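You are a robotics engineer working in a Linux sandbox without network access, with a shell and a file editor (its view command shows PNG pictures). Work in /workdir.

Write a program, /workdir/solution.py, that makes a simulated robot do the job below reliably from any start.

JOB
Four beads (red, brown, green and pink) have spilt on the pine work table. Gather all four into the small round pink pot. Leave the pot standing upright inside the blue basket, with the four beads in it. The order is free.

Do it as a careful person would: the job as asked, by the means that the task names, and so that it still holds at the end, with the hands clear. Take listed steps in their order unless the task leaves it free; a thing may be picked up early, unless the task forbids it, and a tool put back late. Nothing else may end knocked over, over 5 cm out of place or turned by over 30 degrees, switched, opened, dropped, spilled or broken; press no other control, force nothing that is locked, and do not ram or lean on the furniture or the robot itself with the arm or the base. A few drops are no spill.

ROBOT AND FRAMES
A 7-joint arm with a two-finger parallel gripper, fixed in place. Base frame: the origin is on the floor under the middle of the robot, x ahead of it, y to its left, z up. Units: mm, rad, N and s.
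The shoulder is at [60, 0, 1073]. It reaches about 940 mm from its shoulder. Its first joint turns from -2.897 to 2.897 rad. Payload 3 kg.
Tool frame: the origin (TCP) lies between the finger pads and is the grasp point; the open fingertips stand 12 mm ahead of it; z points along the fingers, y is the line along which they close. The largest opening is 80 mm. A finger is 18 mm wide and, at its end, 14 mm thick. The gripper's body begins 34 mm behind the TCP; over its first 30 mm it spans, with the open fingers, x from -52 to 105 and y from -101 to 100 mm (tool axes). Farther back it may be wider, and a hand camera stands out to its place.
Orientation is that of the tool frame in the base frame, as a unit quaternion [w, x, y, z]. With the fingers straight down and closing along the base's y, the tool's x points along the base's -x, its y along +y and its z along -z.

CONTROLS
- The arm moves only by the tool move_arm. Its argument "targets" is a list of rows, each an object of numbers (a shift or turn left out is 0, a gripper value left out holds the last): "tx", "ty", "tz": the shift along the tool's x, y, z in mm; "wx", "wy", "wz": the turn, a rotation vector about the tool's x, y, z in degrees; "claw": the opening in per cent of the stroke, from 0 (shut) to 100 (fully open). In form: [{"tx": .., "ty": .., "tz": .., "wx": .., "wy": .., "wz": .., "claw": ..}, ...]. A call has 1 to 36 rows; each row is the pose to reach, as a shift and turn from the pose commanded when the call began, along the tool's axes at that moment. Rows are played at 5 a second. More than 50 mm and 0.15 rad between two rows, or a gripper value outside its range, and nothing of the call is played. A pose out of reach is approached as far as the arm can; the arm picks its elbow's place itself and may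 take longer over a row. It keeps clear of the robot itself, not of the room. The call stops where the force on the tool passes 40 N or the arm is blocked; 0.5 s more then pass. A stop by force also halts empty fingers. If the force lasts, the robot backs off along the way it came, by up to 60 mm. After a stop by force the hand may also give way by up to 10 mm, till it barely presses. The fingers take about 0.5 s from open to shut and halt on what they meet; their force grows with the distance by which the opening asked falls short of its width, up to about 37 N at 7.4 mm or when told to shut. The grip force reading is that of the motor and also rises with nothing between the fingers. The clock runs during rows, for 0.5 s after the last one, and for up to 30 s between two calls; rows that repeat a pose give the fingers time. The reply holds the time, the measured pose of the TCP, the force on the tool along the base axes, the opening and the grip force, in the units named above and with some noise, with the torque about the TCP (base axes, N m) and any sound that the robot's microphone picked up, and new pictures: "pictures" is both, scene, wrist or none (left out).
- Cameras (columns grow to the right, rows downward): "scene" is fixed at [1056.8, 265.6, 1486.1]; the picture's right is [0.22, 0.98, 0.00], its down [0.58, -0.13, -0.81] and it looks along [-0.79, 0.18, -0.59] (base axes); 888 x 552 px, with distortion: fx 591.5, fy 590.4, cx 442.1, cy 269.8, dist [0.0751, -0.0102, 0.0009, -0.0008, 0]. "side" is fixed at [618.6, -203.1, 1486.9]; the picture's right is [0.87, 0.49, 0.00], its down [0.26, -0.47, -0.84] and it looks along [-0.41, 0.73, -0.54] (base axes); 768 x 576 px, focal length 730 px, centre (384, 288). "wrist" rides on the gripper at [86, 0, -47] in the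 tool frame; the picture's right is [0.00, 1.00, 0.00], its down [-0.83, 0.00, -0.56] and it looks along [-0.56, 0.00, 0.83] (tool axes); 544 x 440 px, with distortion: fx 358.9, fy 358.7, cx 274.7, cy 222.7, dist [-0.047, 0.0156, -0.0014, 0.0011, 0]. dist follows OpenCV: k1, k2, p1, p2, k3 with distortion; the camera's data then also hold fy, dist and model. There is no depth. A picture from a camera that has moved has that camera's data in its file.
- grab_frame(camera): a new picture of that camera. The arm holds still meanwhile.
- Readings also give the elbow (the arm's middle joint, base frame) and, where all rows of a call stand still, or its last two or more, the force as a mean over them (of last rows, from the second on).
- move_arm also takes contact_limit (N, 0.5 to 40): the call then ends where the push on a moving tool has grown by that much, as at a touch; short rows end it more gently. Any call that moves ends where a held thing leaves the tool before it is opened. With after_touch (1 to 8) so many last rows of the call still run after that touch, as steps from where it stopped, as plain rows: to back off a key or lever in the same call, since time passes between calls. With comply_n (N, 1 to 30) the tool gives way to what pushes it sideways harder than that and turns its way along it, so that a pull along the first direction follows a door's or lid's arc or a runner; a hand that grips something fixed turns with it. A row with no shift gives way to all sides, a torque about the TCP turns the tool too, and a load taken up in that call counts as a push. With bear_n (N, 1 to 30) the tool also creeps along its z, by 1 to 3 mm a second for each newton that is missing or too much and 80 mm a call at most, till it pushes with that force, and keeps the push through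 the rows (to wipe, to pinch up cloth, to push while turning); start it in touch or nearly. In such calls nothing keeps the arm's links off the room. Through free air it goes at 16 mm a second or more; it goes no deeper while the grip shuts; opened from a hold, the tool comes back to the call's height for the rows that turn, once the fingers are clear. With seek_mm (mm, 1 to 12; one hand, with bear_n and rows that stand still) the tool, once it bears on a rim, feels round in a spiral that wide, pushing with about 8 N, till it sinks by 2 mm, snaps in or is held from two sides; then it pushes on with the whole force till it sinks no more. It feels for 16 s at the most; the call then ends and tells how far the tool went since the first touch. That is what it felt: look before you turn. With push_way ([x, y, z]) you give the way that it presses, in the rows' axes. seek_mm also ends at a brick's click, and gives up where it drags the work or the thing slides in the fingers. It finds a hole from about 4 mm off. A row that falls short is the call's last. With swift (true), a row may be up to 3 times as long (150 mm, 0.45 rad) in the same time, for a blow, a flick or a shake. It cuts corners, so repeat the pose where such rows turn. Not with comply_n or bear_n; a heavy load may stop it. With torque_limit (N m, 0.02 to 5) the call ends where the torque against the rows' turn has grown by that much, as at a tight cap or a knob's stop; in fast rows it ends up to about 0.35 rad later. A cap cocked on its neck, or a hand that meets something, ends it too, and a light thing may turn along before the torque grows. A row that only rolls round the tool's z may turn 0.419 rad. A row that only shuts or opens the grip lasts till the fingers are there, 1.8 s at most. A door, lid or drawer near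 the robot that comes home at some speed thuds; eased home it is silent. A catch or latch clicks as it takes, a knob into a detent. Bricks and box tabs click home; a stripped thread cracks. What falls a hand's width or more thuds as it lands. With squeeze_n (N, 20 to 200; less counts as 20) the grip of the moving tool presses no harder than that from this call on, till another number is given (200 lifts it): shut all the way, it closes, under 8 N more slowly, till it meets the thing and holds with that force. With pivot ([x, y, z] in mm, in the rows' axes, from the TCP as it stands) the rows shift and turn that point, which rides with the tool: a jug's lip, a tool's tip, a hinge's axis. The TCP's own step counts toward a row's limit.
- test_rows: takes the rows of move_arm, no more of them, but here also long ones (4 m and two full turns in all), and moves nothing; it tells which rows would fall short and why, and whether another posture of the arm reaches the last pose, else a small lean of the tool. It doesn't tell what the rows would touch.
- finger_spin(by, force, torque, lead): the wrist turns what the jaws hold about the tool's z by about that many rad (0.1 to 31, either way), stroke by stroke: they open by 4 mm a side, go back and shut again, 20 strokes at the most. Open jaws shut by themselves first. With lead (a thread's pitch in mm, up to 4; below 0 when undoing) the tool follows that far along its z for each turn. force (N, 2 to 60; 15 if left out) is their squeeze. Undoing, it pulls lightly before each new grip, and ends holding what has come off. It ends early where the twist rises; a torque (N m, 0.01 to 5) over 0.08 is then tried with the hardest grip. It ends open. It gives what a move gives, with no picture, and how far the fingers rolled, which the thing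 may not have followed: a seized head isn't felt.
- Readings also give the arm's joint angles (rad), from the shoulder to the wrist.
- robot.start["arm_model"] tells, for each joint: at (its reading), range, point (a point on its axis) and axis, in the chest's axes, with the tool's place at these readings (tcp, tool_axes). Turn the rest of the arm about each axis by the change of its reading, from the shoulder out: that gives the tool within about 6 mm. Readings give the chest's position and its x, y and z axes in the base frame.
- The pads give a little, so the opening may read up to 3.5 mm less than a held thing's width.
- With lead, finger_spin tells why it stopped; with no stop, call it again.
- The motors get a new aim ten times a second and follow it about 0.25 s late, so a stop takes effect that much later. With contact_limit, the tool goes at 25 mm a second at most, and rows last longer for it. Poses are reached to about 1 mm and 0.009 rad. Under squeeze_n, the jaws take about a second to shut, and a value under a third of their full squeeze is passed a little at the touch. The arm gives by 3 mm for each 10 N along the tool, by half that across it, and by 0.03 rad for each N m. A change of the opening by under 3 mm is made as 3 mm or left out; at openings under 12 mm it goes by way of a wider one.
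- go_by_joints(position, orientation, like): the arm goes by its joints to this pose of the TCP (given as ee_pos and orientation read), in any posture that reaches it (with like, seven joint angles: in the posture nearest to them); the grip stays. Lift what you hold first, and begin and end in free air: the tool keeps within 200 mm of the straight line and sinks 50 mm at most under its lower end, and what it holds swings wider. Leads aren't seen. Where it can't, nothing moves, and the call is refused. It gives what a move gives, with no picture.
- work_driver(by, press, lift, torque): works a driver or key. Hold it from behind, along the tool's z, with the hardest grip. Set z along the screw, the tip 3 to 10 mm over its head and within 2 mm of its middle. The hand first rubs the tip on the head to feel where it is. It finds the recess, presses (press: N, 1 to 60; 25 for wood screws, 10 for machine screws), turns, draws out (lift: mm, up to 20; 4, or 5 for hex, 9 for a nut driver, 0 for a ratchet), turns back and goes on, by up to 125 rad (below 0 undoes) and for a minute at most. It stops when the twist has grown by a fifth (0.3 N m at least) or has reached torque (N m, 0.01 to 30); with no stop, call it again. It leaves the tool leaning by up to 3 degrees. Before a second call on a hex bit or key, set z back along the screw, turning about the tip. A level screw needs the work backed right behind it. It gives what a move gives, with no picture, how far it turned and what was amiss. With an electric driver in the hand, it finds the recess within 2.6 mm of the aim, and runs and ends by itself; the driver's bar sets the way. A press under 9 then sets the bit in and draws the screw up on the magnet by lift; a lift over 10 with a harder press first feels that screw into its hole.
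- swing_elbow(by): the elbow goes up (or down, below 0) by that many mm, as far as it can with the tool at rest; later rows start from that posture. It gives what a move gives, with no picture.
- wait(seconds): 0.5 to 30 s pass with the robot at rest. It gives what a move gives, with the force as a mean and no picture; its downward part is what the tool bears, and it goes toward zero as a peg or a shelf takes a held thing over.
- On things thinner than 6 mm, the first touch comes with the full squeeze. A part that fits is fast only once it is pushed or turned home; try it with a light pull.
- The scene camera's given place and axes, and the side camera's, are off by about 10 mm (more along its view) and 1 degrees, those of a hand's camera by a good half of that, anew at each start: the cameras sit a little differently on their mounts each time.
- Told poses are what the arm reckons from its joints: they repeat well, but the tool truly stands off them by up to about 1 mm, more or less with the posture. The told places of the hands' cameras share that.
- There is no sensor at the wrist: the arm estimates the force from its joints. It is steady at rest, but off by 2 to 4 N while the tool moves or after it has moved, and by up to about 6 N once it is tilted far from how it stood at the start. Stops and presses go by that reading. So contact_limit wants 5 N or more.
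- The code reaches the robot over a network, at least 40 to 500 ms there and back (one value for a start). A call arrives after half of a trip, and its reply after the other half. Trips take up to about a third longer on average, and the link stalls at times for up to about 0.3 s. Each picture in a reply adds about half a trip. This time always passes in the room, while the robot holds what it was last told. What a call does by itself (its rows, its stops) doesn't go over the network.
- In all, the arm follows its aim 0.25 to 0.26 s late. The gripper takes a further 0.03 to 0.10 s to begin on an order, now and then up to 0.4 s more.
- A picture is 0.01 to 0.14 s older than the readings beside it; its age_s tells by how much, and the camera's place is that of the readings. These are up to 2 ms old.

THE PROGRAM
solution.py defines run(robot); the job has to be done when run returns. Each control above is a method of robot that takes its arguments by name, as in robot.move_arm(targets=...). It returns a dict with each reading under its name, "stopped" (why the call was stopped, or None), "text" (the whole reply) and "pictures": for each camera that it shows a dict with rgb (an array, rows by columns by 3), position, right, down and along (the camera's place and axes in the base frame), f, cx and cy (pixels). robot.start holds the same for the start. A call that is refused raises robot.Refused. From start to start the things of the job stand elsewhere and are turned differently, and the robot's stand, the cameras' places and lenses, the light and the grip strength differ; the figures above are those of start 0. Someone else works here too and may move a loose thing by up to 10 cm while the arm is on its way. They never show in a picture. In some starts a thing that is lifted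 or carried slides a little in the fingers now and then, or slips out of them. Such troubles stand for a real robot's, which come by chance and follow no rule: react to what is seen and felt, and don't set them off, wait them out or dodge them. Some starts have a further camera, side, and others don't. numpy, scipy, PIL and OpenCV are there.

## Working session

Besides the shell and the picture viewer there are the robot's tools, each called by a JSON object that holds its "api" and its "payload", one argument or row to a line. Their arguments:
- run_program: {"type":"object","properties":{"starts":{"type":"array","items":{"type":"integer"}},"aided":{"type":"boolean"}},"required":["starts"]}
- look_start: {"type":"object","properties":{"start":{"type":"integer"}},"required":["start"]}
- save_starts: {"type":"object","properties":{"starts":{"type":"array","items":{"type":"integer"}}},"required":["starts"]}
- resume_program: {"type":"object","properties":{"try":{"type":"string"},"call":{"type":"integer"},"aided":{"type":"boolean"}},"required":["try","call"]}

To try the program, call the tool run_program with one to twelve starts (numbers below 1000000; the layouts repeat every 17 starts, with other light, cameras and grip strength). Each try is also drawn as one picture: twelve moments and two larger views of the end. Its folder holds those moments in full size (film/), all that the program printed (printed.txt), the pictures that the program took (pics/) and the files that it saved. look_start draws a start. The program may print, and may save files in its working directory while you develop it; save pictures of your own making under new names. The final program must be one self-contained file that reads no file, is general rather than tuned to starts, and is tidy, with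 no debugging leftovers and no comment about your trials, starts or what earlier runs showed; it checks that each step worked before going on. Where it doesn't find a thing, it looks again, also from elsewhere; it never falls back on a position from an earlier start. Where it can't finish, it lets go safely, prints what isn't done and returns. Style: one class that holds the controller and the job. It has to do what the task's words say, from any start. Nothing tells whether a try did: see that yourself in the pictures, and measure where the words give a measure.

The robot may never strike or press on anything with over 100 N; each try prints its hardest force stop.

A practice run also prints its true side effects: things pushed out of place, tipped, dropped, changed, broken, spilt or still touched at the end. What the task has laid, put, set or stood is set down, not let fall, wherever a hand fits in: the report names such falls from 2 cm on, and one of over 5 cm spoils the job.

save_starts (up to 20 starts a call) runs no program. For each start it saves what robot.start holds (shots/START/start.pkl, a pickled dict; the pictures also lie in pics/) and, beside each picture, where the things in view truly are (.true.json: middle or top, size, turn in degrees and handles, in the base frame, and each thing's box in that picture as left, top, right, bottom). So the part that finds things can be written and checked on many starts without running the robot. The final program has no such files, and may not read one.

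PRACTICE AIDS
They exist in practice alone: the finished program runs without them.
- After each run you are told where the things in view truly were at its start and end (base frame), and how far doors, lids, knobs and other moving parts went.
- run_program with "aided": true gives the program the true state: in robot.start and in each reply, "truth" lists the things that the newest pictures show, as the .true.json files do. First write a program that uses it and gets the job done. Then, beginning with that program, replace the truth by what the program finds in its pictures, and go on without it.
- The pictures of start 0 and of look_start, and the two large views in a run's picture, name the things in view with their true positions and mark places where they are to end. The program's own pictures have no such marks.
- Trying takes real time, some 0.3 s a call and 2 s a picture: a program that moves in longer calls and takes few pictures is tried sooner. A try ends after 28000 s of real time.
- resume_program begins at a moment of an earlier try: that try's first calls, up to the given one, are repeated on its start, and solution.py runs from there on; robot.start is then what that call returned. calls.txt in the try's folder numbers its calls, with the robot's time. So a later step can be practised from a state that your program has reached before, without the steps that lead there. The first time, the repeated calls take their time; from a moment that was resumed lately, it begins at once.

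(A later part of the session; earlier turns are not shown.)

```bash
cd /workdir && cat dev/job.py | sed -n 420,1100p
```

```text
    def spot_vessel(self, view, name, outline):
        """Fit the silhouette of the pot or the basket to a patch's outline."""
        edge = outline[view["open"][outline[:, 1], outline[:, 0]]]
        edge = edge[::len(edge) // 120 + 1].astype(float)
        guess = self.locate(view, outline.mean(0), self.table_z + 0.6 * VESSELS[name]["height"])
        z, ways = self.ground(name, guess), heading(np.arange(0, 360, 3)).T
        if len(edge) < 20:
            return np.array([*guess[:2], z, 0.0]), 0.0, 0.0

        def place_of(x):
            return np.array([x[0], x[1], z, x[2] if name == "basket" else 0.0])

        def gaps(x):
            return (edge @ ways - (self.project(view, shape_points(name, place_of(x))) @ ways).max(0)).max(1)

        starts = [(*guess[:2], yaw) for yaw in (0, 60, 120)] if name == "basket" else [guess[:2]]
        rough = min((least_squares(gaps, x, loss="soft_l1", f_scale=3.0, max_nfev=25) for x in starts),
                    key=lambda fit: fit.cost)
        place = place_of(least_squares(gaps, rough.x, loss="cauchy", f_scale=1.5, max_nfev=25).x)
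        return place, *self.match(view, outline, name, place)

    def sightings(self, view, name):
        """Where a view may show a thing on the table: (place, match, share in view), best first."""
        mask = view["labels"] == LABEL[name]
        if name in BEADS:
            found = [self.spot_bead(view, name, outline) for outline in blobs(mask & view["open"], 25)]
        else:
            if name == "pot":
                mask |= view["labels"] == LABEL["pink"]
            outlines = blobs(mask, 800 if name == "pot" else 6000)
            found = [self.spot_vessel(view, name, outline) for outline in outlines]
        found = [seen for seen in found if self.on_map(self.edge_room, seen[0][:2]) > -45]
        return sorted(found, key=lambda seen: -seen[1])

    def notice(self, view, name):
        """Note the place of a thing if a view shows it well."""
        least_match, least_share = (0.62, 0.9) if name in BEADS else (0.85, 0.6)
        for place, match, share in self.sightings(view, name):
            known = self.places.get(name)
            far = known is not None and np.linalg.norm(place[:2] - known[:2]) > 130
            if match >= least_match + 0.1 * far and share >= least_share:
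                self.settle(name, place)
                return True
        return False

    def settle(self, name, place):
        """Take a place as a thing's own, and that spot out of the map of the clutter."""
        if name == "pot" and "pot" in self.places:
            shift = place - self.places["pot"]
            self.pot_shifted |= np.linalg.norm(shift[:2]) > 5
            for bead in self.potted:
                self.places[bead] = self.places[bead] + shift
        self.places[name] = place
        if name in VESSELS:
            self.solid[0, rim_distance(name, place, self.cells) < 7] = False
        else:
            self.solid[0, np.linalg.norm(self.cells - place[:2], axis=-1) < BEAD_RADIUS + 7] = False

    def observe(self, name):
        """Take a picture from here and bring the map up to date; tells whether it shows the thing."""
        self.view = self.label(self.shoot(), self.pine)
        self.carve(self.view)
        for other in ("pot", *BEADS):
            if other != name and other not in self.potted and not (self.held and self.held[0] == other):
                self.notice(self.view, other)
        return self.notice(self.view, name)

    def find(self, name):
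        """Look closely at a thing; if it has gone, look from farther off, then all over the table."""
        close = 400.0 if name == "basket" else 225.0
        for attempt in range(2):
            for distance in (close, close + 130) if name in self.places else ():
                self.aim(self.places[name], distance)
                if self.observe(name) and (distance == close or name == "basket" or self.confirm(name, close)):
                    return
            self.places.pop(name, None)
            for target, distance, twist, pitch in self.survey_plan(attempt + 1):
                self.aim(target, distance, (twist, twist - 40, twist + 40)[:1], pitch)
                if self.observe(name) and self.confirm(name, close):
                    return
        self.places.pop(name, None)
        raise RuntimeError(f"the {self.title(name)} is nowhere to be seen")

    def confirm(self, name, distance):
        self.aim(self.places[name], distance)
        return self.observe(name)

    def inspect_pot(self):
        """Look into the pot and note which beads lie in it, and where."""
        self.find("pot")
        seen = self.beads_in_pot(self.view)
        if self.potted - set(seen):
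            twist = self.polar(self.pose)[3]
            self.aim(self.places["pot"], 250.0, (twist - 70 if twist > -100 else twist + 70,), 22.0)
            if self.observe("pot"):
                seen = {**seen, **self.beads_in_pot(self.view)}
        self.places.update(seen)
        self.potted, self.pot_shifted = set(seen), False

    def beads_in_pot(self, view):
        """The beads that a view shows in the pot, whose floor tells the tint of the light in there."""
        pot = self.places["pot"]
        floor = np.column_stack([pot[:2] + 33 * heading(np.arange(0, 360, 15)), np.full(24, pot[2] + 4)])
        pixels = view["tone"][filled(view["open"].shape, self.project(view, floor)) & view["open"], :2]
        pixels = pixels[np.linalg.norm(pixels - self.pine[:2] - PALETTE["pot"], axis=1) < 0.3]
        tint = np.median(pixels, 0) - PALETTE["pot"] if len(pixels) > 50 else self.pine[:2]
        inside = dict(view, labels=classify(view["tone"], tint))
        seen = {}
        for bead in BEADS:
            for place, match, _ in self.sightings(inside, bead):
                if match > 0.4 and np.linalg.norm(place[:2] - pot[:2]) < 34:
                    seen.setdefault(bead, place)
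        return seen

    # ---------------------------------------------------------------- the survey and the map

    def on_map(self, grid, xy):
        index = np.clip(np.rint((xy - self.cells[0, 0]) / CELL), 0, MAP_CELLS - 1).astype(int)
        return grid[index[..., 1], index[..., 0]]

    def outline_table(self, views):
        """The table top: the hull of the largest patch that is pine in all the views that show it."""
        xy = self.cells.reshape(-1, 2)
        shown = sum(self.sample(view, view["open"], xy, self.table_z).astype(int) for view in views)
        pine = sum(self.sample(view, view["clean"], xy, self.table_z).astype(int) for view in views)
        mask = ((pine > 0) & (pine >= 0.7 * shown)).astype(np.uint8).reshape(MAP_CELLS, MAP_CELLS)
        patches = blobs(cv2.morphologyEx(mask, cv2.MORPH_OPEN, disc(6)), 2000)
        if not patches:
            raise RuntimeError("the table is nowhere to be seen")
        top = filled(mask.shape, max(patches, key=cv2.contourArea)).astype(np.uint8)
        self.edge_room = CELL * (cv2.distanceTransform(top, cv2.DIST_L2, 5)
                                 - cv2.distanceTransform(1 - top, cv2.DIST_L2, 5))

    def survey_plan(self, round_):
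        """Views (target, distance, twist, pitch) of all the table in reach, other ones each round."""
        away = self.cells[self.edge_room > 0] - self.shoulder[:2]
        radii, azimuths = np.linalg.norm(away, axis=1), np.degrees(np.arctan2(away[:, 1], away[:, 0]))
        plan = []
        for radius, distance, twists, pitches in ((430, 380, (60, -40, -130), (30, 15, 35)),
                                                  (770, 420, (-180, -110, 0), (35, 25, 8))):
            ring = azimuths[np.abs(radii - radius) < 120]
            if len(ring) == 0:
                continue
            low, high = np.percentile(ring, (1, 99))
            count = int(np.radians(high - low) * radius / 330) + 1 + round_ // 2
            spots = [low + (high - low) * (k + 0.5) / count for k in range(count)]
            if plan:
                spots.reverse()
            plan += [(self.shoulder[:2] + radius * heading(azimuth), distance,
                      twists[(k + round_) % 3], pitches[(k + round_) % 3]) for k, azimuth in enumerate(spots)]
        return plan

    def shoot_from(self, plan):
        for target, distance, twist, pitch in plan:
            try:
                self.aim(target, distance, (twist,), pitch)
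            except RuntimeError as trouble:
                print(f"Looking from here instead: {trouble}.")
            self.views.append(self.shoot())

    def survey(self):
        """Look over the table, measure its height and the hand camera's mount, and map what is on it."""
        fixed = [self.make_view(picture, False)
                 for camera, picture in self.robot.start["pictures"].items() if camera != "wrist"]
        self.outline_table([self.label(view, pine_colour([view["tone"]])) for view in fixed])
        self.grip(FULL_OPENING)
        for round_ in range(3):
            self.shoot_from(self.survey_plan(round_))
            pine = pine_colour([view["tone"] for view in self.views])
            self.outline_table([self.label(view, pine) for view in self.views])
            self.calibrate()
            if len(self.places) == len(BEADS) + 1:
                break
        if "pot" not in self.places:
            raise RuntimeError("the pot is nowhere to be seen")
        middle = np.mean([place[:2] for place in self.places.values()] + [self.places["pot"][:2]] * 3, 0)
        self.shoot_from([(middle, 300, twist, pitch) for twist, pitch in ((-170, 5), (-80, 45), (10, 20), (80, 0))])
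        for _ in range(2):
            for view in self.views:
                self.label(view, pine)
            self.calibrate()
        self.outline_table(self.views)
        self.pine = pine
        for view in self.views:
            self.carve(view)
        baskets = [seen for view in self.views for seen in self.sightings(view, "basket") if seen[1] > 0.8]
        if baskets:
            self.places["basket"] = max(baskets, key=lambda seen: seen[1] * seen[2])[0]
        self.find("basket")
        for name, place in list(self.places.items()):
            self.settle(name, place)

    def calibrate(self):
        """Fit the camera's mount, the table's height and the things' places to all their sightings."""
        tracks = {}
        for name in ("pot", *BEADS):
            height = VESSELS["pot"]["height"] * 0.7 if name == "pot" else BEAD_HEIGHT / 2
            seen = [(view, place, match) for view in self.views for place, match, share in self.sightings(view, name)
                    if match > (0.8 if name == "pot" else 0.62) and share > 0.9]
            groups = [[one for one in seen if np.linalg.norm(one[1][:2] - place[:2]) < 30] for _, place, _ in seen]
            if groups:
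                group = max(groups, key=lambda members: sum(match - 0.55 for _, _, match in members))
                tracks[name] = (height, np.median([place[:2] for _, place, _ in group], 0),
                                [(view, self.project(view, place[:3] + (0, 0, height))) for view, place, _ in group])

        def errors(x):
            self.mount = x[:6]
            pixels = [self.project(view, (*xy, x[6] + height)) - pixel
                      for (height, _, track), xy in zip(tracks.values(), x[7:].reshape(-1, 2))
                      for view, pixel in track]
            return np.concatenate([x[:3] / 20, x[3:6] / 2, [(x[6] - USUAL_TABLE_HEIGHT) / 100], *pixels])

        x = np.concatenate([self.mount, [self.table_z], *[xy for _, xy, _ in tracks.values()]])
        for loss, scale in (("soft_l1", 1.5), ("cauchy", 0.8)):
            x = least_squares(errors, x, loss=loss, f_scale=scale).x
        self.mount, self.table_z = x[:6], x[6]
        self.places = {name: np.array([*xy, self.table_z, 0.0]) for name, xy in zip(tracks, x[7:].reshape(-1, 2))}

    def carve(self, view):
        """Clear from the map all the space through which a view shows the bare table."""
        rows, columns = np.nonzero(self.solid[0] & (self.edge_room > -150))
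        for level, height in enumerate(LEVELS):
            free = self.sample(view, view["bare"], self.cells[rows, columns], self.table_z + height)
            self.solid[level, rows[free], columns[free]] = False
            if level == 0:
                rows, columns = rows[~free], columns[~free]

    def clutter(self, margin):
        """The height of all but the job's things over the table, grown by a margin; -inf on bare pine."""
        heights = (self.solid * (LEVELS + 3).astype(np.float32)[:, None, None]).max(0) * self.solid[0]
        heights[(self.edge_room < 15) & (self.edge_room > -75)] = 0
        heights = cv2.dilate(cv2.morphologyEx(heights, cv2.MORPH_OPEN, disc(1)), disc(round(margin / CELL)))
        return np.where(heights > 0, self.table_z + heights + min(margin, 8), -np.inf)

    def skyline(self, xy, margin, without=()):
        """How low a point may come down at xy and keep the margin from everything on the table."""
        top = self.on_map(self.clutter(margin), xy)
        for name, place in self.places.items():
            if name in without or (self.held and (name == self.held[0] or self.held[0] == "pot" and name in self.potted)):
                continue
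            if name in VESSELS:
                top = np.maximum(top, vessel_skyline(name, place, xy, margin))
            else:
                reach = 30.0 if name in self.potted and self.pot_shifted else BEAD_RADIUS + margin
                near = np.linalg.norm(xy - place[:2], axis=-1) < reach
                top = np.where(near, np.maximum(top, place[2] + BEAD_HEIGHT + 0.6 * margin), top)
        return top

    def lowest(self, poses, points, margin, over_table=0.0, without=()):
        """For each pose, the lowest z of the tool at which its points keep clear."""
        placed = to_base(poses, points)
        top = np.maximum(self.skyline(placed[..., :2], margin, without), self.table_z + over_table)
        return poses[:, 2] + (top - placed[..., 2]).max(-1)

    def room(self, poses, points, without=()):
        """The widest margin that each pose keeps; below 0, a measure of how deep it collides."""
        room = np.minimum(poses[:, 2] - self.lowest(poses, points, 0.0, without=without), 0) / 5
        for last, margin in zip(MARGINS, MARGINS[1:]):
            left = np.flatnonzero(room == last)
            if len(left):
                room[left[self.lowest(poses[left], points, margin, without=without) <= poses[left, 2]]] = margin
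        return room

    # ---------------------------------------------------------------- the beads

    def plan_bead_grip(self, bead):
        """A pose with the bead between the pads, near their lowest corner, just over the table."""
        place, poses = self.places[bead], []
        for yaw, roll, pitch in product(range(0, 360, 15), (0,), (-25, -12, 0, 12, 22, 32, 42)):
            pose = np.array([0, 0, 0, yaw, roll, pitch], float)
            aside = np.interp(pitch, (-42, -25, 0, 25, 42), (5, 4.5, 0, -4.5, -5))
< truncated lines 272-311 >
...nd(self.pose)
            self.grip(min(self.width + 14, FULL_OPENING))
            raise RuntimeError(f"the fingers missed the {self.title(name)}")
        self.held = name, (shape_points(name, self.places[name]) - self.pose[:3]) @ tool_axes(self.pose)

    def let_go(self, opening):
        self.held = None
        self.grip(opening)

    def plan_release(self):
        """The pose that brings the held bead lowest over a free spot of the pot's floor."""
        pot, bead = self.places["pot"], self.held[1]
        spots = np.vstack([(0, 0)] + [radius * heading(np.arange(0, 360, 30)) for radius in (6, 11, 15, 19)])
        pitch = self.pose[5]
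        poses = np.array([[0, 0, 0, yaw, 0, lean] for yaw in range(0, 360, 15) for lean in (0, 12, 24)], float)
        poses[:, :3] = pot[:3] - tool_axes(poses) @ bead.mean(0) + (0, 0, 25)
        poses = poses[self.reachable(poses)]
        if len(poses) == 0:
            raise RuntimeError("the pot is out of reach")
        spots, poses = np.repeat(spots, len(poses), 0), np.tile(poses, (len(spots), 1))
        poses[:, :2] += spots
        points = np.vstack([hand_points(RELEASE_OPENING), bead])
        poses[:, 2] = self.lowest(poses, points[points[:, 2] > -66], 2.5) + 1.0
        fall = to_base(poses, bead)[..., 2].min(1) - pot[2] - VESSELS["pot"]["floor"]
        others = np.array([self.places[other][:2] - pot[:2] for other in self.potted] or [(99.0, 99.0)])
        space = np.linalg.norm(spots[:, None] - others, axis=-1).min(1)
        score = (-fall - 3 * np.maximum(fall - 16, 0) - 3 * np.maximum(21 - space, 0) - 0.05 * np.abs(poses[:, 5] - pitch)
                 + 0.9 * np.linalg.norm(spots, axis=1) * (len(self.potted) < len(BEADS) - 1))
        return poses[self.choose(poses, score)]

    def put_bead(self, bead):
        for _ in range(6):
            planned, pose = self.places["pot"], self.plan_release()
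            above = pose.copy()
            above[2] = self.lowest(pose[None], np.vstack([BODY, self.held[1]]), 40.0)[0] - 33
            self.travel(above)
            if not self.observe("pot"):
                self.find("pot")
                continue
            shift = self.places["pot"][:2] - planned[:2]
            if np.linalg.norm(shift) > 5:
                continue
            pose[:2] += shift
            if self.descend(pose, 3.0) or self.pose[2] < pose[2] + 3:
                self.let_go(RELEASE_OPENING)
                self.potted.add(bead)
                self.places[bead] = self.places["pot"]
                self.rise(45)
                return
            self.failed.append(pose)
            self.pot_shifted = True
            self.rise(above[2] - self.pose[2])
        raise RuntimeError(f"the {bead} bead would not go down into the pot")

    # ---------------------------------------------------------------- the pot and the basket

    def pot_grips(self, pot, yaws, sides, heights):
        """Poses that pinch the pot's wall, the pads lying flat on it."""
        vessel, poses = VESSELS["pot"], []
        for yaw, side, height in product(yaws, sides, heights):
            radius = vessel["half"][0] - vessel["wall"] / 2 - vessel["taper"] * (1 - height / vessel["height"])
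            pose = np.array([*pot[:2], pot[2] + height, yaw, side * wall_slope("pot"), POT_PITCH])
            pose[:2] -= side * radius * heading(yaw + 90) + 2.0 * heading(yaw)
            poses.append(pose)
        return np.array(poses)

    def fits_in_basket(self, grip, pot):
        """Poses in the basket's own frame that stand a pot held like this on its floor, and their room."""
        basket = np.zeros(4)
        load = (shape_points("pot", pot) + (0, 0, 1) - grip[:3]) @ tool_axes(grip)
        points = np.vstack([hand_points(POT_OPENING), load])
        z = grip[2] - pot[2] + VESSELS["basket"]["floor"]
        poses = np.array([[x, y, z, yaw + flip, *grip[4:]] for x, y, yaw, flip in
                          product(range(-25, 26, 5), range(-15, 16, 5), (-8, 0, 8), (0, 180))])
        placed, room = to_base(poses, points), np.full(len(poses), -1.0)
        for margin in MARGINS:
            room[(vessel_skyline("basket", basket, placed[..., :2], margin) <= placed[..., 2]).all(1)] = margin
        return poses[room >= 3], room[room >= 3]

    @staticmethod
    def from_basket(poses, basket):
        """Poses given in the basket's own frame, in the base frame."""
        out = np.array(poses, float)
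        out[..., :2] = spin(out[..., :2], basket[3])
        out[..., :4] += basket
        return out

    def basket_grips(self):
        """Poses in the basket's own frame that pinch the straight parts of its rim."""
        vessel, poses = VESSELS["basket"], []
        x, y = np.array(vessel["half"]) - 5.0
        for (along, across, inward), flip, side in product(((0, y, -90), (x, 0, 180), (x, 55, 180), (x, -55, 180)),
                                                           (0, 180), (1, -1)):
            poses.append([*spin((along, across), flip), vessel["height"] - 6,
                          inward + flip - 90 * side, side * wall_slope("basket"), 0.0])
        return np.array(poses)

    def plan_basket_place(self):
        """The nearest place to slide the basket to, if any, at which the hand reaches into it with room."""
        basket, pot = self.places["basket"], self.places["pot"]
        poses, room = self.fits_in_basket(self.pot_grips(pot, (0,), (1,), (32,))[0], pot)
        toward = self.polar([*basket, 0, 0])[1] + 180
        outline = shape_points("basket", np.zeros(4))
        rim, foot = np.split(outline, 2)
        outline = np.vstack([foot + (rim - foot) * share for share in (0.0, 0.3, 0.6, 1.0)])
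        outline = np.column_stack([spin(outline[:, :2], basket[3]), outline[:, 2]]) + basket[:3]
        best = -np.inf, basket
        for turn in (0, 15, -15, 30, -30, 45, -45):
            shifts = np.arange(0, 260, 10)[:, None] * heading(toward + turn)
            swept = outline + np.pad(shifts, ((0, 0), (0, 1)))[:, None]
            new = rim_distance("basket", basket, swept[..., :2]) > 12
            blocked = (new & (self.skyline(swept[..., :2], 6.0, ("basket",)) > swept[..., 2] + 12)).any(1)
            edge = self.on_map(self.edge_room, swept[:, :len(foot), :2]).min(1)
            for shift, stop, overhang in zip(shifts, np.logical_or.accumulate(blocked), min(edge[0], 0) - edge):
                if stop or overhang > 25:
                    break
                place = basket + (*shift, 0, 0)
                fits = self.from_basket(poses, place)
                spare = room[self.reachable(fits) & (self.stretch(fits) < WRIST_REACH - 8 * shift.any())].max(initial=-99)
                score = min(spare, 12) - 3.5 * shift.any() - 0.01 * np.linalg.norm(shift) - 0.1 * max(overhang, 0)
                best = max(best, (score, place), key=lambda entry: entry[0])
        return best[1]

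    def slide_basket(self, goal):
        """Take the basket by its rim and slide it over the table to a place."""
        basket, grips = self.places["basket"], self.basket_grips()
        goal = np.array([*goal[:3], basket[3] + wrap(goal[3] - basket[3], -90, 180)])
        starts, ends = self.from_basket(grips, basket), self.from_basket(grips, goal)
        way = (goal - basket)[:2] / max(np.linalg.norm((goal - basket)[:2]), 1)
        lever = np.abs((starts[:, :2] - basket[:2]) @ (way[1], -way[0]))
        score = -0.05 * lever - 0.02 * np.maximum(self.stretch(starts), self.stretch(ends))
        turns_freely = np.abs(self.polar(starts)[:, 3] - self.polar(ends)[:, 3]) < 90
        best = self.choose(starts, np.where(self.reachable(ends) & turns_freely, score, -np.inf))
        self.grip(BASKET_OPENING)
        self.travel(starts[best] + 40 * UP)
        if not self.descend(starts[best], 2.0):
            self.failed.append(starts[best])
            raise RuntimeError("the hand met something on its way down to the basket's rim")
        self.take("basket", (1.5, 12.0))
        self.play([ends[best]], 5.0, 1.5, contact_limit=15)
        self.let_go(BASKET_OPENING)
        self.rise(40)
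        moved = [name for name in ("pot", *BEADS) if name in self.places and self.within("basket", self.places[name])]
        for name in moved:
            self.places[name] = self.places[name] + (*(goal - basket)[:2], 0, 0)
        self.places["basket"] = goal
        self.find("basket")

    def pick_pot(self):
        for _ in range(3):
            planned = self.places["pot"]
            poses = self.pot_grips(planned, range(0, 360, 10), (1, -1), (30, 33, 36, 38))
            poses = poses[self.reachable(poses) & self.reachable(poses + 60 * UP)]
            if len(poses) == 0:
                raise RuntimeError("the pot is out of reach")
            points = hand_points(POT_OPENING, 3.0)
            outside = self.room(poses, points, ("pot", *self.potted))
            inside = self.room(poses, finger_points(POT_OPENING).reshape(-1, 3), ("pot",))
            score = np.minimum(outside, 8) + 2 * np.minimum(inside, 3) - 0.3 * (poses[:, 2] - planned[2])
            pose = poses[self.choose(poses, score)]
            self.grip(POT_OPENING)
            self.travel(pose + 50 * UP)
            if not self.observe("pot"):
                self.failed.append(pose)
                raise RuntimeError("the pot is not under the hand")
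            shift = self.places["pot"][:2] - planned[:2]
            if np.linalg.norm(shift) < 5:
                break
        else:
            raise RuntimeError("the pot does not stand still")
        pose[:2] += shift
        if not self.descend(pose, 5.0) and self.pose[2] > pose[2] + 5:
            self.failed.append(pose)
            raise RuntimeError("the hand met something on its way down to the pot's rim")
        self.take("pot", (1.5, 8.0))
        return self.pose

    def put_pot(self, grip):
        poses, room = self.fits_in_basket(grip, self.places["pot"])
        poses = self.from_basket(poses, self.places["basket"])
        off_centre = np.linalg.norm(poses[:, :2] - self.places["basket"][:2], axis=1)
        pose = poses[self.choose(poses, room - 0.03 * off_centre - 0.01 * self.stretch(poses))]
        above = pose + (VESSELS["basket"]["height"] + 18) * UP
        self.travel(above)
        self.descend(pose - UP, 14.0)
        if self.pose[2] > pose[2] + 16:
            self.failed.append(pose)
            self.rise(above[2] - self.pose[2])
            raise RuntimeError("the hand met something on its way down into the basket")
        centre = to_base(self.pose, self.held[1]).mean(0)
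        self.let_go(POT_OPENING)
        self.settle("pot", np.array([*centre[:2], self.ground("pot", centre), 0.0]))
        self.rise(above[2] - self.pose[2])

    def stow_pot(self):
        """Stand the pot in the basket, first drawing that nearer if the hand cannot reach into it."""
        self.find("basket")
        place = self.plan_basket_place()
        if np.linalg.norm(place[:2] - self.places["basket"][:2]) > 1:
            if self.basket_home is None:
                self.basket_home = self.places["basket"]
            self.slide_basket(place)
        self.inspect_pot()
        self.put_pot(self.pick_pot())

    def basket_is_home(self):
        if self.basket_home is None:
            return True
        if "basket" not in self.places:
            return False
        off = self.places["basket"] - self.basket_home
        return np.linalg.norm(off[:2]) < 12 and abs(wrap(off[3], -90, 180)) < 6

    # ---------------------------------------------------------------- the job

    def recover(self):
        """Set down whatever is held on a free spot, open the fingers and lift the hand clear."""
        if self.held and self.held[0] != "basket":
            name, points = self.held
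            shifts = np.array([(x, y, 0, 0, 0, 0) for x, y in product(range(-240, 241, 30), repeat=2)], float)
            poses = self.pose + shifts
            poses[:, 2] += self.table_z - to_base(self.pose, points)[:, 2].min()
            fit = self.reachable(poses) & (self.on_map(self.edge_room, poses[:, :2]) > 70)
            room = self.room(poses + 0.5 * UP, np.vstack([hand_points(BEAD_OPENING), points]))
            pose = poses[np.where(fit, room - 0.01 * np.linalg.norm(shifts, axis=1), -np.inf).argmax()]
            self.travel(pose + 15 * UP)
            self.descend(pose, 15.0)
            centre = to_base(self.pose, points).mean(0)
            self.settle(name, np.array([*centre[:2], self.table_z, 0.0]))
        self.let_go(min(max(self.width + 5, POT_OPENING), FULL_OPENING))
        self.rise(max(self.table_z + 150 - self.pose[2], 0))

    def attempt(self, step, *arguments):
        """Do a step; if it fails, say why and make the hand safe. Tells whether it worked."""
        for action, values in ((step, arguments), (self.recover, ()), (self.recover, ())):
            try:
                action(*values)
                return action == step
            except (RuntimeError, self.robot.Refused) as trouble:
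                print(f"Setback: {trouble}.")
        return False

    def gather(self, bead):
        if "pot" not in self.places:
            self.find("pot")
        self.pick_bead(bead)
        if self.held:
            self.put_bead(bead)
        self.inspect_pot()

    def pot_is_stowed(self):
        return "pot" in self.places and self.within("basket", self.places["pot"])

    def run(self):
        if not self.attempt(self.survey):
            print("Not done: the survey failed, so nothing was moved.")
            return
        tries = dict.fromkeys((*BEADS, "pot", "basket"), 5)
        while True:
            loose = [bead for bead in BEADS if bead not in self.potted and tries[bead] > 0]
            if loose:
                bead = max(loose, key=lambda name: (name in self.places, tries[name]))
                tries[bead] -= 1 if bead in self.places else 3
                self.attempt(self.gather, bead)
            elif not self.pot_is_stowed() and tries["pot"] > 0:
                tries["pot"] -= 1
                self.attempt(self.stow_pot)
                self.attempt(self.inspect_pot)
            elif not self.basket_is_home() and tries["basket"] > 0:
                tries["basket"] -= 1
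                if self.attempt(self.find, "basket"):
                    self.attempt(self.slide_basket, self.basket_home)
                self.attempt(self.inspect_pot)
            else:
                break
        self.attempt(self.recover)
        missing = [f"the {bead} bead is not in the pot" for bead in BEADS if bead not in self.potted]
        missing += ["the pot is not in the basket"] * (not self.pot_is_stowed())
        missing += ["the basket is not back in its place"] * (not self.basket_is_home())
        print("Not done: " + "; ".join(missing) + "." if missing else "Done: the pot stands in the basket with all four beads.")


def run(robot):
    BeadJob(robot).run()
```

```bash
cd /workdir && cat dev/harness.py; cat dev/util.py; cat summ.py; ls runs
```

```text
# ---- development harness (not part of the final program)
import pickle as _pk, time as _tm, traceback as _tb
np.set_printoptions(suppress=True, precision=1, linewidth=200)
class _Log:
    def __init__(s, robot):
        s.r = robot; s.Refused = robot.Refused; s.start = robot.start; s.calls = []; s.last = robot.start; s.events = []
        s.note('start', {}, robot.start)
    def note(s, name, kw, rep):
        lean = dict(rep); lean['pictures'] = {c: {**p, 'rgb': cv2.imencode('.png', p['rgb'])[1]} for c, p in rep.get('pictures', {}).items()}
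        s.calls.append((name, kw, lean))
        if 'ee_pos' in rep: s.last = rep
        if rep.get('stopped'): print('   STOP call', len(s.calls) - 1, rep['ee_pos'], rep['gripper_width'], rep['stopped'][:110])
        elif name == 'move_arm' and 'short' in rep['text']: print('   SHORT call', len(s.calls) - 1, rep['text'].split('\n')[-1][:200])
        if name == 'test_rows' and 'short' in rep['text']: print('   test:', rep['text'][:150])
        for line in rep['text'].split('\n'):
            if 'sound' in line or 'thud' in line: print('   SOUND call', len(s.calls) - 1, line)
    def __getattr__(s, name):
        def call(**kw):
            rep = getattr(s.r, name)(**kw); s.note(name, kw, rep); return rep
        return call
def _trace(name):
    inner = getattr(BeadJob, name)
    def outer(self, *a):
        out = inner(self, *a)
        L = self.robot
        if name == 'calibrate': print('  calibrate', self.table_z.round(2), self.mount.round(2), {k: v[:2] for k, v in self.places.items()})
        elif name == 'take': print(f'  [{len(L.calls)-1} t={L.last["time"]}] take', a[0], self.pose, self.width, self.places[a[0]])
        elif name == 'let_go': print(f'  [{len(L.calls)-1}] let_go', self.pose)
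        elif name == 'inspect_pot': print(f'  [{len(L.calls)-1}] in pot', self.places['pot'], {k: (self.places[k] - self.places['pot'])[:2] for k in self.potted})
        elif name == 'plan_basket_place': print('  basket', self.places['basket'], '->', out)
        elif name == 'survey': print(f'  [{len(L.calls)-1}] surveyed', len(self.views), self.places.get('basket'))
        return out
    setattr(BeadJob, name, outer)
for _n in 'calibrate take let_go inspect_pot plan_basket_place survey'.split(): _trace(_n)
def run(robot):
    log = _Log(robot); t0 = _tm.process_time()
    try:
        BeadJob(log).run()
    finally:
        print('cpu', round(_tm.process_time() - t0)); _pk.dump(log.calls, open('log.pkl', 'wb'))
import pickle,numpy as np,cv2
from scipy.spatial.transform import Rotation as Rot
np.set_printoptions(suppress=True,precision=2,linewidth=200)
def pose(rep):
    q=rep['orientation']; return np.array(rep['ee_pos']),Rot.from_quat([q[1],q[2],q[3],q[0]]).as_matrix()
def proj(p,X):
    d=np.asarray(X,float)-p['position']; z=d@p['along']; x=d@p['right']/z; y=d@p['down']/z
    if 'dist' in p:
        k1,k2,p1,p2,k3=p['dist']; r=x*x+y*y; g=1+r*(k1+r*(k2+r*k3))
        x,y=x*g+2*p1*x*y+p2*(r+2*x*x),y*g+p1*(r+2*y*y)+2*p2*x*y
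    return np.stack([p['cx']+p['f']*x,p['cy']+p.get('fy',p['f'])*y],-1)
def tile(ims,n,path):
    ims=list(ims)
    while len(ims)%n: ims.append(ims[0]*0)
    cv2.imwrite(path,np.vstack([np.hstack(ims[i:i+n]) for i in range(0,len(ims),n)]))
import pickle,json,glob,sys
import numpy as np
np.set_printoptions(suppress=True,precision=3,linewidth=200)
for i in map(int,sys.argv[1:]):
    s=pickle.load(open(f'shots/{i}/start.pkl','rb'))
    P=s['pictures']
    print(i,s['ee_pos'],s['orientation'],s['chest position'][2],'scene',P['scene']['position'],P['scene']['rgb'].shape[:2],'side','side' in P, P['wrist']['rgb'].shape[:2], P['wrist']['f'], P['wrist']['position']-s['ee_pos'],P['wrist']['along'])
    seen={}
    for f in glob.glob(f'shots/{i}/pics/*.true.json'):
        for t in json.load(open(f))['things']:
            t.pop('box',0);t.pop('yaw',0) if 'bead' in t['name'] else 0
            seen.setdefault(str(list(t.values())),[]).append(f.split('_')[-1].split('.')[0][:2])
    for k,v in sorted(seen.items()): print('    ',k,v)
003_start0
004_start12
005_start13
```

```bash
cd /workdir && sed -n 686,736p dev/job.py
```

```text
        """A pose with the bead between the pads, near their lowest corner, just over the table."""
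        place, poses = self.places[bead], []
        for yaw, roll, pitch in product(range(0, 360, 15), (0,), (-25, -12, 0, 12, 22, 32, 42)):
            pose = np.array([0, 0, 0, yaw, roll, pitch], float)
            aside = np.interp(pitch, (-42, -25, 0, 25, 42), (5, 4.5, 0, -4.5, -5))
            sin, cos = np.sin(np.radians(abs(pitch))), np.cos(np.radians(pitch))
            depth = (BEAD_HEIGHT / 2 - 2.0 - (9 - abs(aside)) * sin) / cos
            pose[:3] = place[:3] + (0, 0, BEAD_HEIGHT / 2) - tool_axes(pose) @ (aside, 0, 12 - depth)
            poses.append(pose)
        poses = np.array(poses)
        poses = poses[self.reachable(poses) & (to_base(poses, BODY)[..., 2].min(1) > self.table_z + 10)]
        if len(poses) == 0:
            raise RuntimeError(f"the {bead} bead is out of reach")
        room = self.room(poses, hand_points(BEAD_OPENING, 2 * BEAD_RADIUS), (bead,))
        fingers = to_base(poses, np.array([[0, 30.0, 0], [0, -30.0, 0]]))[..., :2]
        over_edge = np.clip(15 - self.on_map(self.edge_room, fingers).min(1), 0, 40)
        return poses[self.choose(poses, np.minimum(room, 12) - 0.12 * np.abs(poses[:, 5]) - 0.08 * over_edge)]

    def pick_bead(self, bead):
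        self.find(bead)
        if self.within("pot", self.places[bead]):
            return
        for _ in range(3):
            planned, pose = self.places[bead], self.plan_bead_grip(bead)
            self.grip(BEAD_OPENING)
            self.travel(pose + 42 * UP)
            if not self.observe(bead):
                self.failed.append(pose)
                raise RuntimeError(f"the {bead} bead is not under the hand")
            shift = self.places[bead][:2] - planned[:2]
            if np.linalg.norm(shift) < 4:
                break
        else:
            raise RuntimeError(f"the {bead} bead does not lie still")
        pose[:2] += shift
        if not self.descend(pose, 4.0) and self.pose[2] > pose[2] + 3.5:
            self.failed.append(pose)
            raise RuntimeError(f"the hand met something on its way down to the {bead} bead")
        self.take(bead, (12.0, 21.0))

    def take(self, name, widths):
        """Shut the fingers on a thing, and check by their opening that they hold it."""
        self.grip(0.0)
        if not widths[0] <= self.width <= widths[1]:
            self.failed.append(self.pose)
            self.grip(min(self.width + 14, FULL_OPENING))
            raise RuntimeError(f"the fingers missed the {self.title(name)}")
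        self.held = name, (shape_points(name, self.places[name]) - self.pose[:3]) @ tool_axes(self.pose)

    def let_go(self, opening):
        self.held = None
```

{"api": "run_program", "payload": {
  "starts": [34]
}}

```text
start 34: the program ran to its end; ended at 1883 s after 892 calls; force stops 0; side effects: none; picture: runs/006_start34/film.png
truly, at the start (base frame, mm): big bead middle [392.0, 363.0, 768.0], turned 20.0 degrees; bead pot middle [233.0, 494.0, 780.0], turned -36.0 degrees; big bead middle [631.0, 569.0, 768.0], turned 14.0 degrees; big bead middle [136.0, 509.0, 768.0], turned -140.0 degrees; big bead middle [188.0, 362.0, 768.0], turned -166.0 degrees; blue basket top [42.0, 873.0, 764.0], turned 0.0 degrees
truly, at the end (base frame, mm): big bead middle [186.0, 514.0, 768.0], turned 20.0 degrees; bead pot middle [36.0, 910.0, 784.0], turned -30.0 degrees; big bead middle [119.0, 446.0, 768.0], turned 81.0 degrees; big bead middle [147.0, 445.0, 768.0], turned -147.0 degrees; big bead middle [138.0, 508.0, 769.0], turned 162.0 degrees; blue basket top [44.0, 872.0, 764.0], turned -1.0 degrees; plastic basket middle [44.0, 872.0, 812.0], turned -1.0 degrees; small cable plug middle [257.0, 1024.0, 763.0], turned 50.0 degrees; charging cable middle [258.0, 1017.0, 762.0]; large cable plug middle [297.0, 967.0, 763.0], turned -5.0 degrees; card box middle [260.0, 680.0, 770.0], turned -52.0 degrees; bubble blower toy middle [381.0, 833.0, 776.0], turned 80.0 degrees; orange toy trigger middle [375.0, 813.0, 775.0], slid to -0.0 (shut 0.0, open 5.0); cleaning bowl middle [-320.0, 1002.0, 891.0], turned -90.0 degrees; black charger middle [378.0, 673.0, 771.0], turned -70.0 degrees
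truly, parts that move: orange toy trigger slides from 0 (shut) to 5 (open) mm: -0 at the start, -0 to -0 on the way, -0 at the end; red stapler arm turns from 0 (shut) to 6 (open) degrees: -0 at the start, -0 to -0 on the way, -0 at the end; grey remote power button slides from 0 (shut) to 2 (open) mm: -0 at the start, -0 to -0 on the way, -0 at the end; grey remote swing button slides from 0 (shut) to 2 (open) mm: -0 at the start, -0 to -0 on the way, -0 at the end; grey remote mode button slides from 0 (shut) to 2 (open) mm: -0 at the start, -0 to -0 on the way, -0 at the end; grey remote timer button slides from 0 (shut) to 2 (open) mm: -0 at the start, -0 to -0 on the way, -0 at the end
580 t=1223.2] take brown [118.9 475.6 773.4 135.1   0.4   0. ] 18.0 [118.6 475.5 758.9   0. ]
Setback: the brown bead would not go down into the pot.
   STOP call 613 [118.1, 464.1, 775.4] 17.1 stopped in row 14: the force on the tool changed by as much as was asked; the commanded pose now lies on the r
  [614] let_go [118.1 464.1 775.4 131.8  -0.4  29.8]
  [624 t=1314.6] take green [ 94.4 515.1 772.9 150.2  -0.4  -0.2] 18.0 [ 94.7 515.5 758.9   0. ]
Setback: the green bead would not go down into the pot.
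  [658] let_go [136.7 447.9 775.4 162.6  -0.7  29.7]
  [668 t=1406.7] take pink [  39.5  451.2  773.7 -179.8    0.3    0.1] 15.8 [ 39.7 451.1 758.9   0. ]
Setback: the pink bead would not go down into the pot.
  [702] let_go [ 76.1 448.1 774.9 162.3   0.2  30.2]
  [712 t=1499.0] take red [185.2 517.1 773.3 120.2  -0.3  -0.2] 17.1 [185.  516.7 758.9   0. ]
Setback: the red bead would not go down into the pot.
   STOP call 745 [177.5, 523.2, 779.6] 16.7 stopped in row 12: the force on the tool changed by as much as was asked; the commanded pose now lies on the r
  [746] let_go [177.6 523.2 779.6 131.9   0.1  30. ]
  [756 t=1588.8] take brown [122.2 457.7 772.7 149.9   0.    0. ] 18.0 [122.5 457.7 758.9   0. ]
Setback: the brown bead would not go down into the pot.
  [790] let_go [108.1 450.1 775.  162.8   0.1  29.9]
Setback: the green bead is not under the hand.
  [798] let_go [146.9 445.4 814.5 165.1  -0.4  -0.3]
  [808 t=1691.9] take pink [  76.7  447.5  773.  -179.7    0.2   -0.1] 15.8 [ 77.1 447.9 758.9   0. ]
Setback: the pink bead would not go down into the pot.
  [842] let_go [137.9 507.8 775.1 161.9   0.   29.9]
  basket [ 41.3 873.1 758.9  -1.1] -> [ 43.  793.1 758.9  -1.1]
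  [852 t=1789.0] take basket [ 38.6 740.5 858.8 179.1 -10.4  -0.2] 3.7 [ 41.3 873.1 758.9  -1.1]
  [854] let_go [ 40.  660.3 857.1 178.5 -11.1   0.2]
  [859] in pot [200.6 437.8 758.9   0. ] {}
  [866 t=1818.9] take pot [202.9 397.5 788.4 179.9  -4.8  20.3] 4.7 [200.6 437.9 758.9   0. ]
  [872] let_go [  45.8  791.5  794.  -173.5   -5.    20.5]
  [875] in pot [ 40.8 831.7 762.9   0. ] {}
  [883 t=1862.9] take basket [ 40.4 658.1 857.7 177.7 -10.6  -0.2] 3.7 [ 45.1 791.4 758.9  -2.3]
  [885] let_go [ 38.2 740.3 858.4 179.1 -11.   -0.1]
  [890] in pot [ 36.6 911.2 762.9   0. ] {}
  [891] let_go [ 36.  878.1 899.5 -88.3  -0.2  29.8]
Not done: the red bead is not in the pot; the brown bead is not in the pot; the green bead is not in the pot; the pink bead is not in the pot.
cpu 291
```

```bash
cd /workdir && head -60 runs/006_start34/printed.txt; sed -n 1,90p runs/006_start34/calls.txt | cut -c1-160
```

```text
  calibrate 756.74 [ 0.4  1.9 -3.4 -0.2 -0.6  0.2] {'pot': array([232.9, 494.7]), 'red': array([392. , 362.7]), 'brown': array([632.6, 569.4]), 'green': array([136.6, 510. ]), 'pink': array([187.6, 363. ])}
  calibrate 759.1 [ 0.6  5.7 -5.6  0.3 -0.6  0.2] {'pot': array([233.2, 494.8]), 'red': array([392., 363.]), 'brown': array([632.2, 569.2]), 'green': array([136.4, 510.1]), 'pink': array([188. , 362.5])}
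  calibrate 758.91 [ 0.8  5.9 -5.3  0.3 -0.7  0.2] {'pot': array([233.3, 494.7]), 'red': array([391.9, 362.9]), 'brown': array([632.4, 569.3]), 'green': array([136.5, 510.2]), 'pink': array([188. , 362.6])}
  [31] surveyed 10 [ 42.  872.3 758.9  -1.1]
  [41 t=111.5] take red [392.3 362.5 776.3  89.9   0.2  31.9] 17.1 [392.5 362.7 758.9   0. ]
   STOP call 43 [315.7, 442.8, 793.9] 0.0 stopped in row 9: the held thing left the tool; the commanded pose is now the measured one
Setback: the red bead slipped out of the fingers.
  [44] let_go [315.7 442.7 793.9 105.5   0.2  15.1]
  [54 t=139.8] take brown [632.2 567.2 774.6 105.3  -0.1 -11.9] 18.0 [632.3 566.5 758.9   0. ]
Setback: the brown bead would not go down into the pot.
  [89] let_go [150.1 580.4 774.9 131.1  -0.1  30.1]
  [99 t=229.2] take green [136.6 510.1 772.7 135.    0.3  -0.4] 18.0 [136.3 510.4 758.9   0. ]
Setback: the green bead would not go down into the pot.
  [131] let_go [148.7 493.8 774.9 132.    0.1  29.9]
  [142 t=316.5] take pink [ 188.2  361.4  773.4 -105.    -0.1   -0.1] 17.4 [188.  361.3 758.9   0. ]
Setback: the pink bead would not go down into the pot.
   SHORT call 173 chest axes: [[1.0, 0.0001, 0.0], [-0.0001, 1.0, 0.0], [0.0, 0.0, 1.0]]
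Setback: the arm did not get to where it was sent.
   SHORT call 174 chest axes: [[1.0, 0.0, 0.0], [0.0, 1.0, 0.0], [0.0, 0.0, 1.0]]
Setback: the arm did not get to where it was sent.
   SOUND call 179 heard: thud
  [184 t=401.9] take red [ 341.9  447.6  772.8 -119.7    0.1    0.2] 17.7 [342.2 447.1 758.9   0. ]
Setback: the red bead would not go down into the pot.
   STOP call 217 [38.4, 433.4, 775.3] 18.0 stopped in row 14: the force on the tool changed by as much as was asked; the commanded pose now lies on the r
  [218] let_go [  38.4  433.4  775.3 -107.8    0.1   29.8]
  [228 t=493.5] take brown [ 152.3  581.4  773.1 -135.1    0.2    0.3] 18.9 [152.4 581.9 758.9   0. ]
Setback: the brown bead would not go down into the pot.
  [262] let_go [  84.9  475.   775.2 -138.    -0.1   29.9]
  [272 t=586.8] take green [155.  488.5 774.2 135.    0.3  12.1] 17.7 [154.8 488.9 758.9   0. ]
Setback: the green bead would not go down into the pot.
  [306] let_go [177.6 523.6 775.1 131.8   0.2  30.6]
  [316 t=673.9] take pink [347.7 473.6 773.4 135.   -0.2  -0.3] 15.8 [347.4 473.6 758.9   0. ]
Setback: the pink bead would not go down into the pot.
  [350] let_go [107.2 418.2 775.  162.3  -0.2  30. ]
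  [360 t=762.6] take red [  40.6  444.4  772.8 -180.     0.    -0.2] 17.4 [ 40.2 444.6 758.9   0. ]
Setback: the red bead would not go down into the pot.
  [394] let_go [137.3 538.  775.1 162.3  -0.   30.3]
  [404 t=854.5] take brown [ 91.8 480.9 773.3 164.9  -0.1  -0.2] 17.7 [ 92.  481.4 758.9   0. ]
Setback: the brown bead would not go down into the pot.
   STOP call 437 [108.1, 479.1, 775.0] 17.4 stopped in row 14: the force on the tool changed by as much as was asked; the commanded pose now lies on the r
  [438] let_go [108.1 479.  775.  162.4  -0.1  29.8]
  [448 t=947.2] take green [183.5 519.3 773.1 120.    0.3   0.3] 17.1 [183.4 519.6 758.9   0. ]
Setback: the green bead would not go down into the pot.
   STOP call 481 [87.6, 523.3, 778.7] 16.7 stopped in row 13: the force on the tool changed by as much as was asked; the commanded pose now lies on the r
  [482] let_go [ 88.1 524.2 778.7 132.    0.2  29.5]
  [492 t=1039.4] take pink [107.6 418.5 773.4 165.4   0.3   0. ] 15.8 [107.5 418.5 758.9   0. ]
Setback: the pink bead would not go down into the pot.
  [526] let_go [ 47.7 448.6 775.2 162.5   0.   29.7]
  [536 t=1131.4] take red [148.2 535.4 772.9 134.6  -0.1   0.1] 18.0 [148.7 535.6 758.9   0. ]
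Setback: the red bead would not go down into the pot.
   STOP call 569 [177.7, 524.2, 775.0] 18.0 stopped in row 14: the force on the tool changed by as much as was asked; the commanded pose now lies on the r
  [570] let_go [177.7 524.2 775.  132.2  -0.2  29.8]
  [580 t=1223.2] take brown [118.9 475.6 773.4 135.1   0.4   0. ] 18.0 [118.6 475.5 758.9   0. ]
Setback: the brown bead would not go down into the pot.
   STOP call 613 [118.1, 464.1, 775.4] 17.1 stopped in row 14: the force on the tool changed by as much as was asked; the commanded pose now lies on the r
  [614] let_go [118.1 464.1 775.4 131.8  -0.4  29.8]
  [624 t=1314.6] take green [ 94.4 515.1 772.9 150.2  -0.4  -0.2] 18.0 [ 94.7 515.5 758.9   0. ]
Setback: the green bead would not go down into the pot.
  [658] let_go [136.7 447.9 775.4 162.6  -0.7  29.7]
  [668 t=1406.7] take pink [  39.5  451.2  773.7 -179.8    0.3    0.1] 15.8 [ 39.7 451.1 758.9   0. ]
1 2.1 s move_arm
2 5.2 s move_arm
3 5.4 s grab_frame
4 9.3 s move_arm
5 13.0 s move_arm
6 13.2 s grab_frame
7 17.2 s move_arm
8 21.1 s move_arm
9 21.4 s grab_frame
10 26.6 s move_arm
11 26.8 s grab_frame
12 30.8 s move_arm
13 34.5 s move_arm
14 34.7 s grab_frame
15 39.9 s move_arm
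16 44.8 s move_arm
17 45.0 s grab_frame
18 50.6 s move_arm
19 50.8 s grab_frame
20 54.8 s move_arm
21 58.5 s move_arm
22 58.7 s grab_frame
23 62.2 s move_arm
24 65.3 s move_arm
25 65.5 s grab_frame
26 71.2 s move_arm
27 71.4 s grab_frame
28 81.2 s move_arm
29 85.5 s move_arm
30 89.6 s move_arm
31 89.8 s grab_frame
32 93.8 s move_arm
33 97.1 s move_arm
34 97.3 s grab_frame
35 98.2 s test_rows
36 99.7 s move_arm
37 105.2 s move_arm
38 105.4 s grab_frame
39 108.5 s move_arm
40 110.0 s move_arm
41 111.5 s move_arm
42 113.2 s test_rows
43 115.7 s move_arm
44 117.2 s move_arm
45 120.1 s move_arm
46 125.7 s move_arm
47 125.9 s grab_frame
48 126.7 s test_rows
49 128.2 s move_arm
50 133.5 s move_arm
51 133.7 s grab_frame
52 136.8 s move_arm
53 138.3 s move_arm
54 139.8 s move_arm
55 141.7 s test_rows
56 145.7 s move_arm
57 149.6 s move_arm
58 149.7 s grab_frame
59 153.8 s move_arm
60 154.0 s grab_frame
61 156.0 s test_rows
62 159.3 s move_arm
63 159.5 s grab_frame
64 163.2 s move_arm
65 163.4 s grab_frame
66 165.3 s test_rows
67 168.7 s move_arm
68 168.8 s grab_frame
69 172.5 s move_arm
70 172.7 s grab_frame
71 174.7 s test_rows
72 178.0 s move_arm
73 178.2 s grab_frame
74 181.9 s move_arm
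75 182.1 s grab_frame
76 184.0 s test_rows
77 187.5 s move_arm
78 187.7 s grab_frame
79 191.4 s move_arm
80 191.6 s grab_frame
81 193.5 s test_rows
82 196.9 s move_arm
83 197.1 s grab_frame
84 200.8 s move_arm
85 201.0 s grab_frame
86 205.3 s move_arm
87 206.6 s move_arm
88 210.1 s move_arm
89 211.4 s move_arm
90 214.7 s move_arm
```

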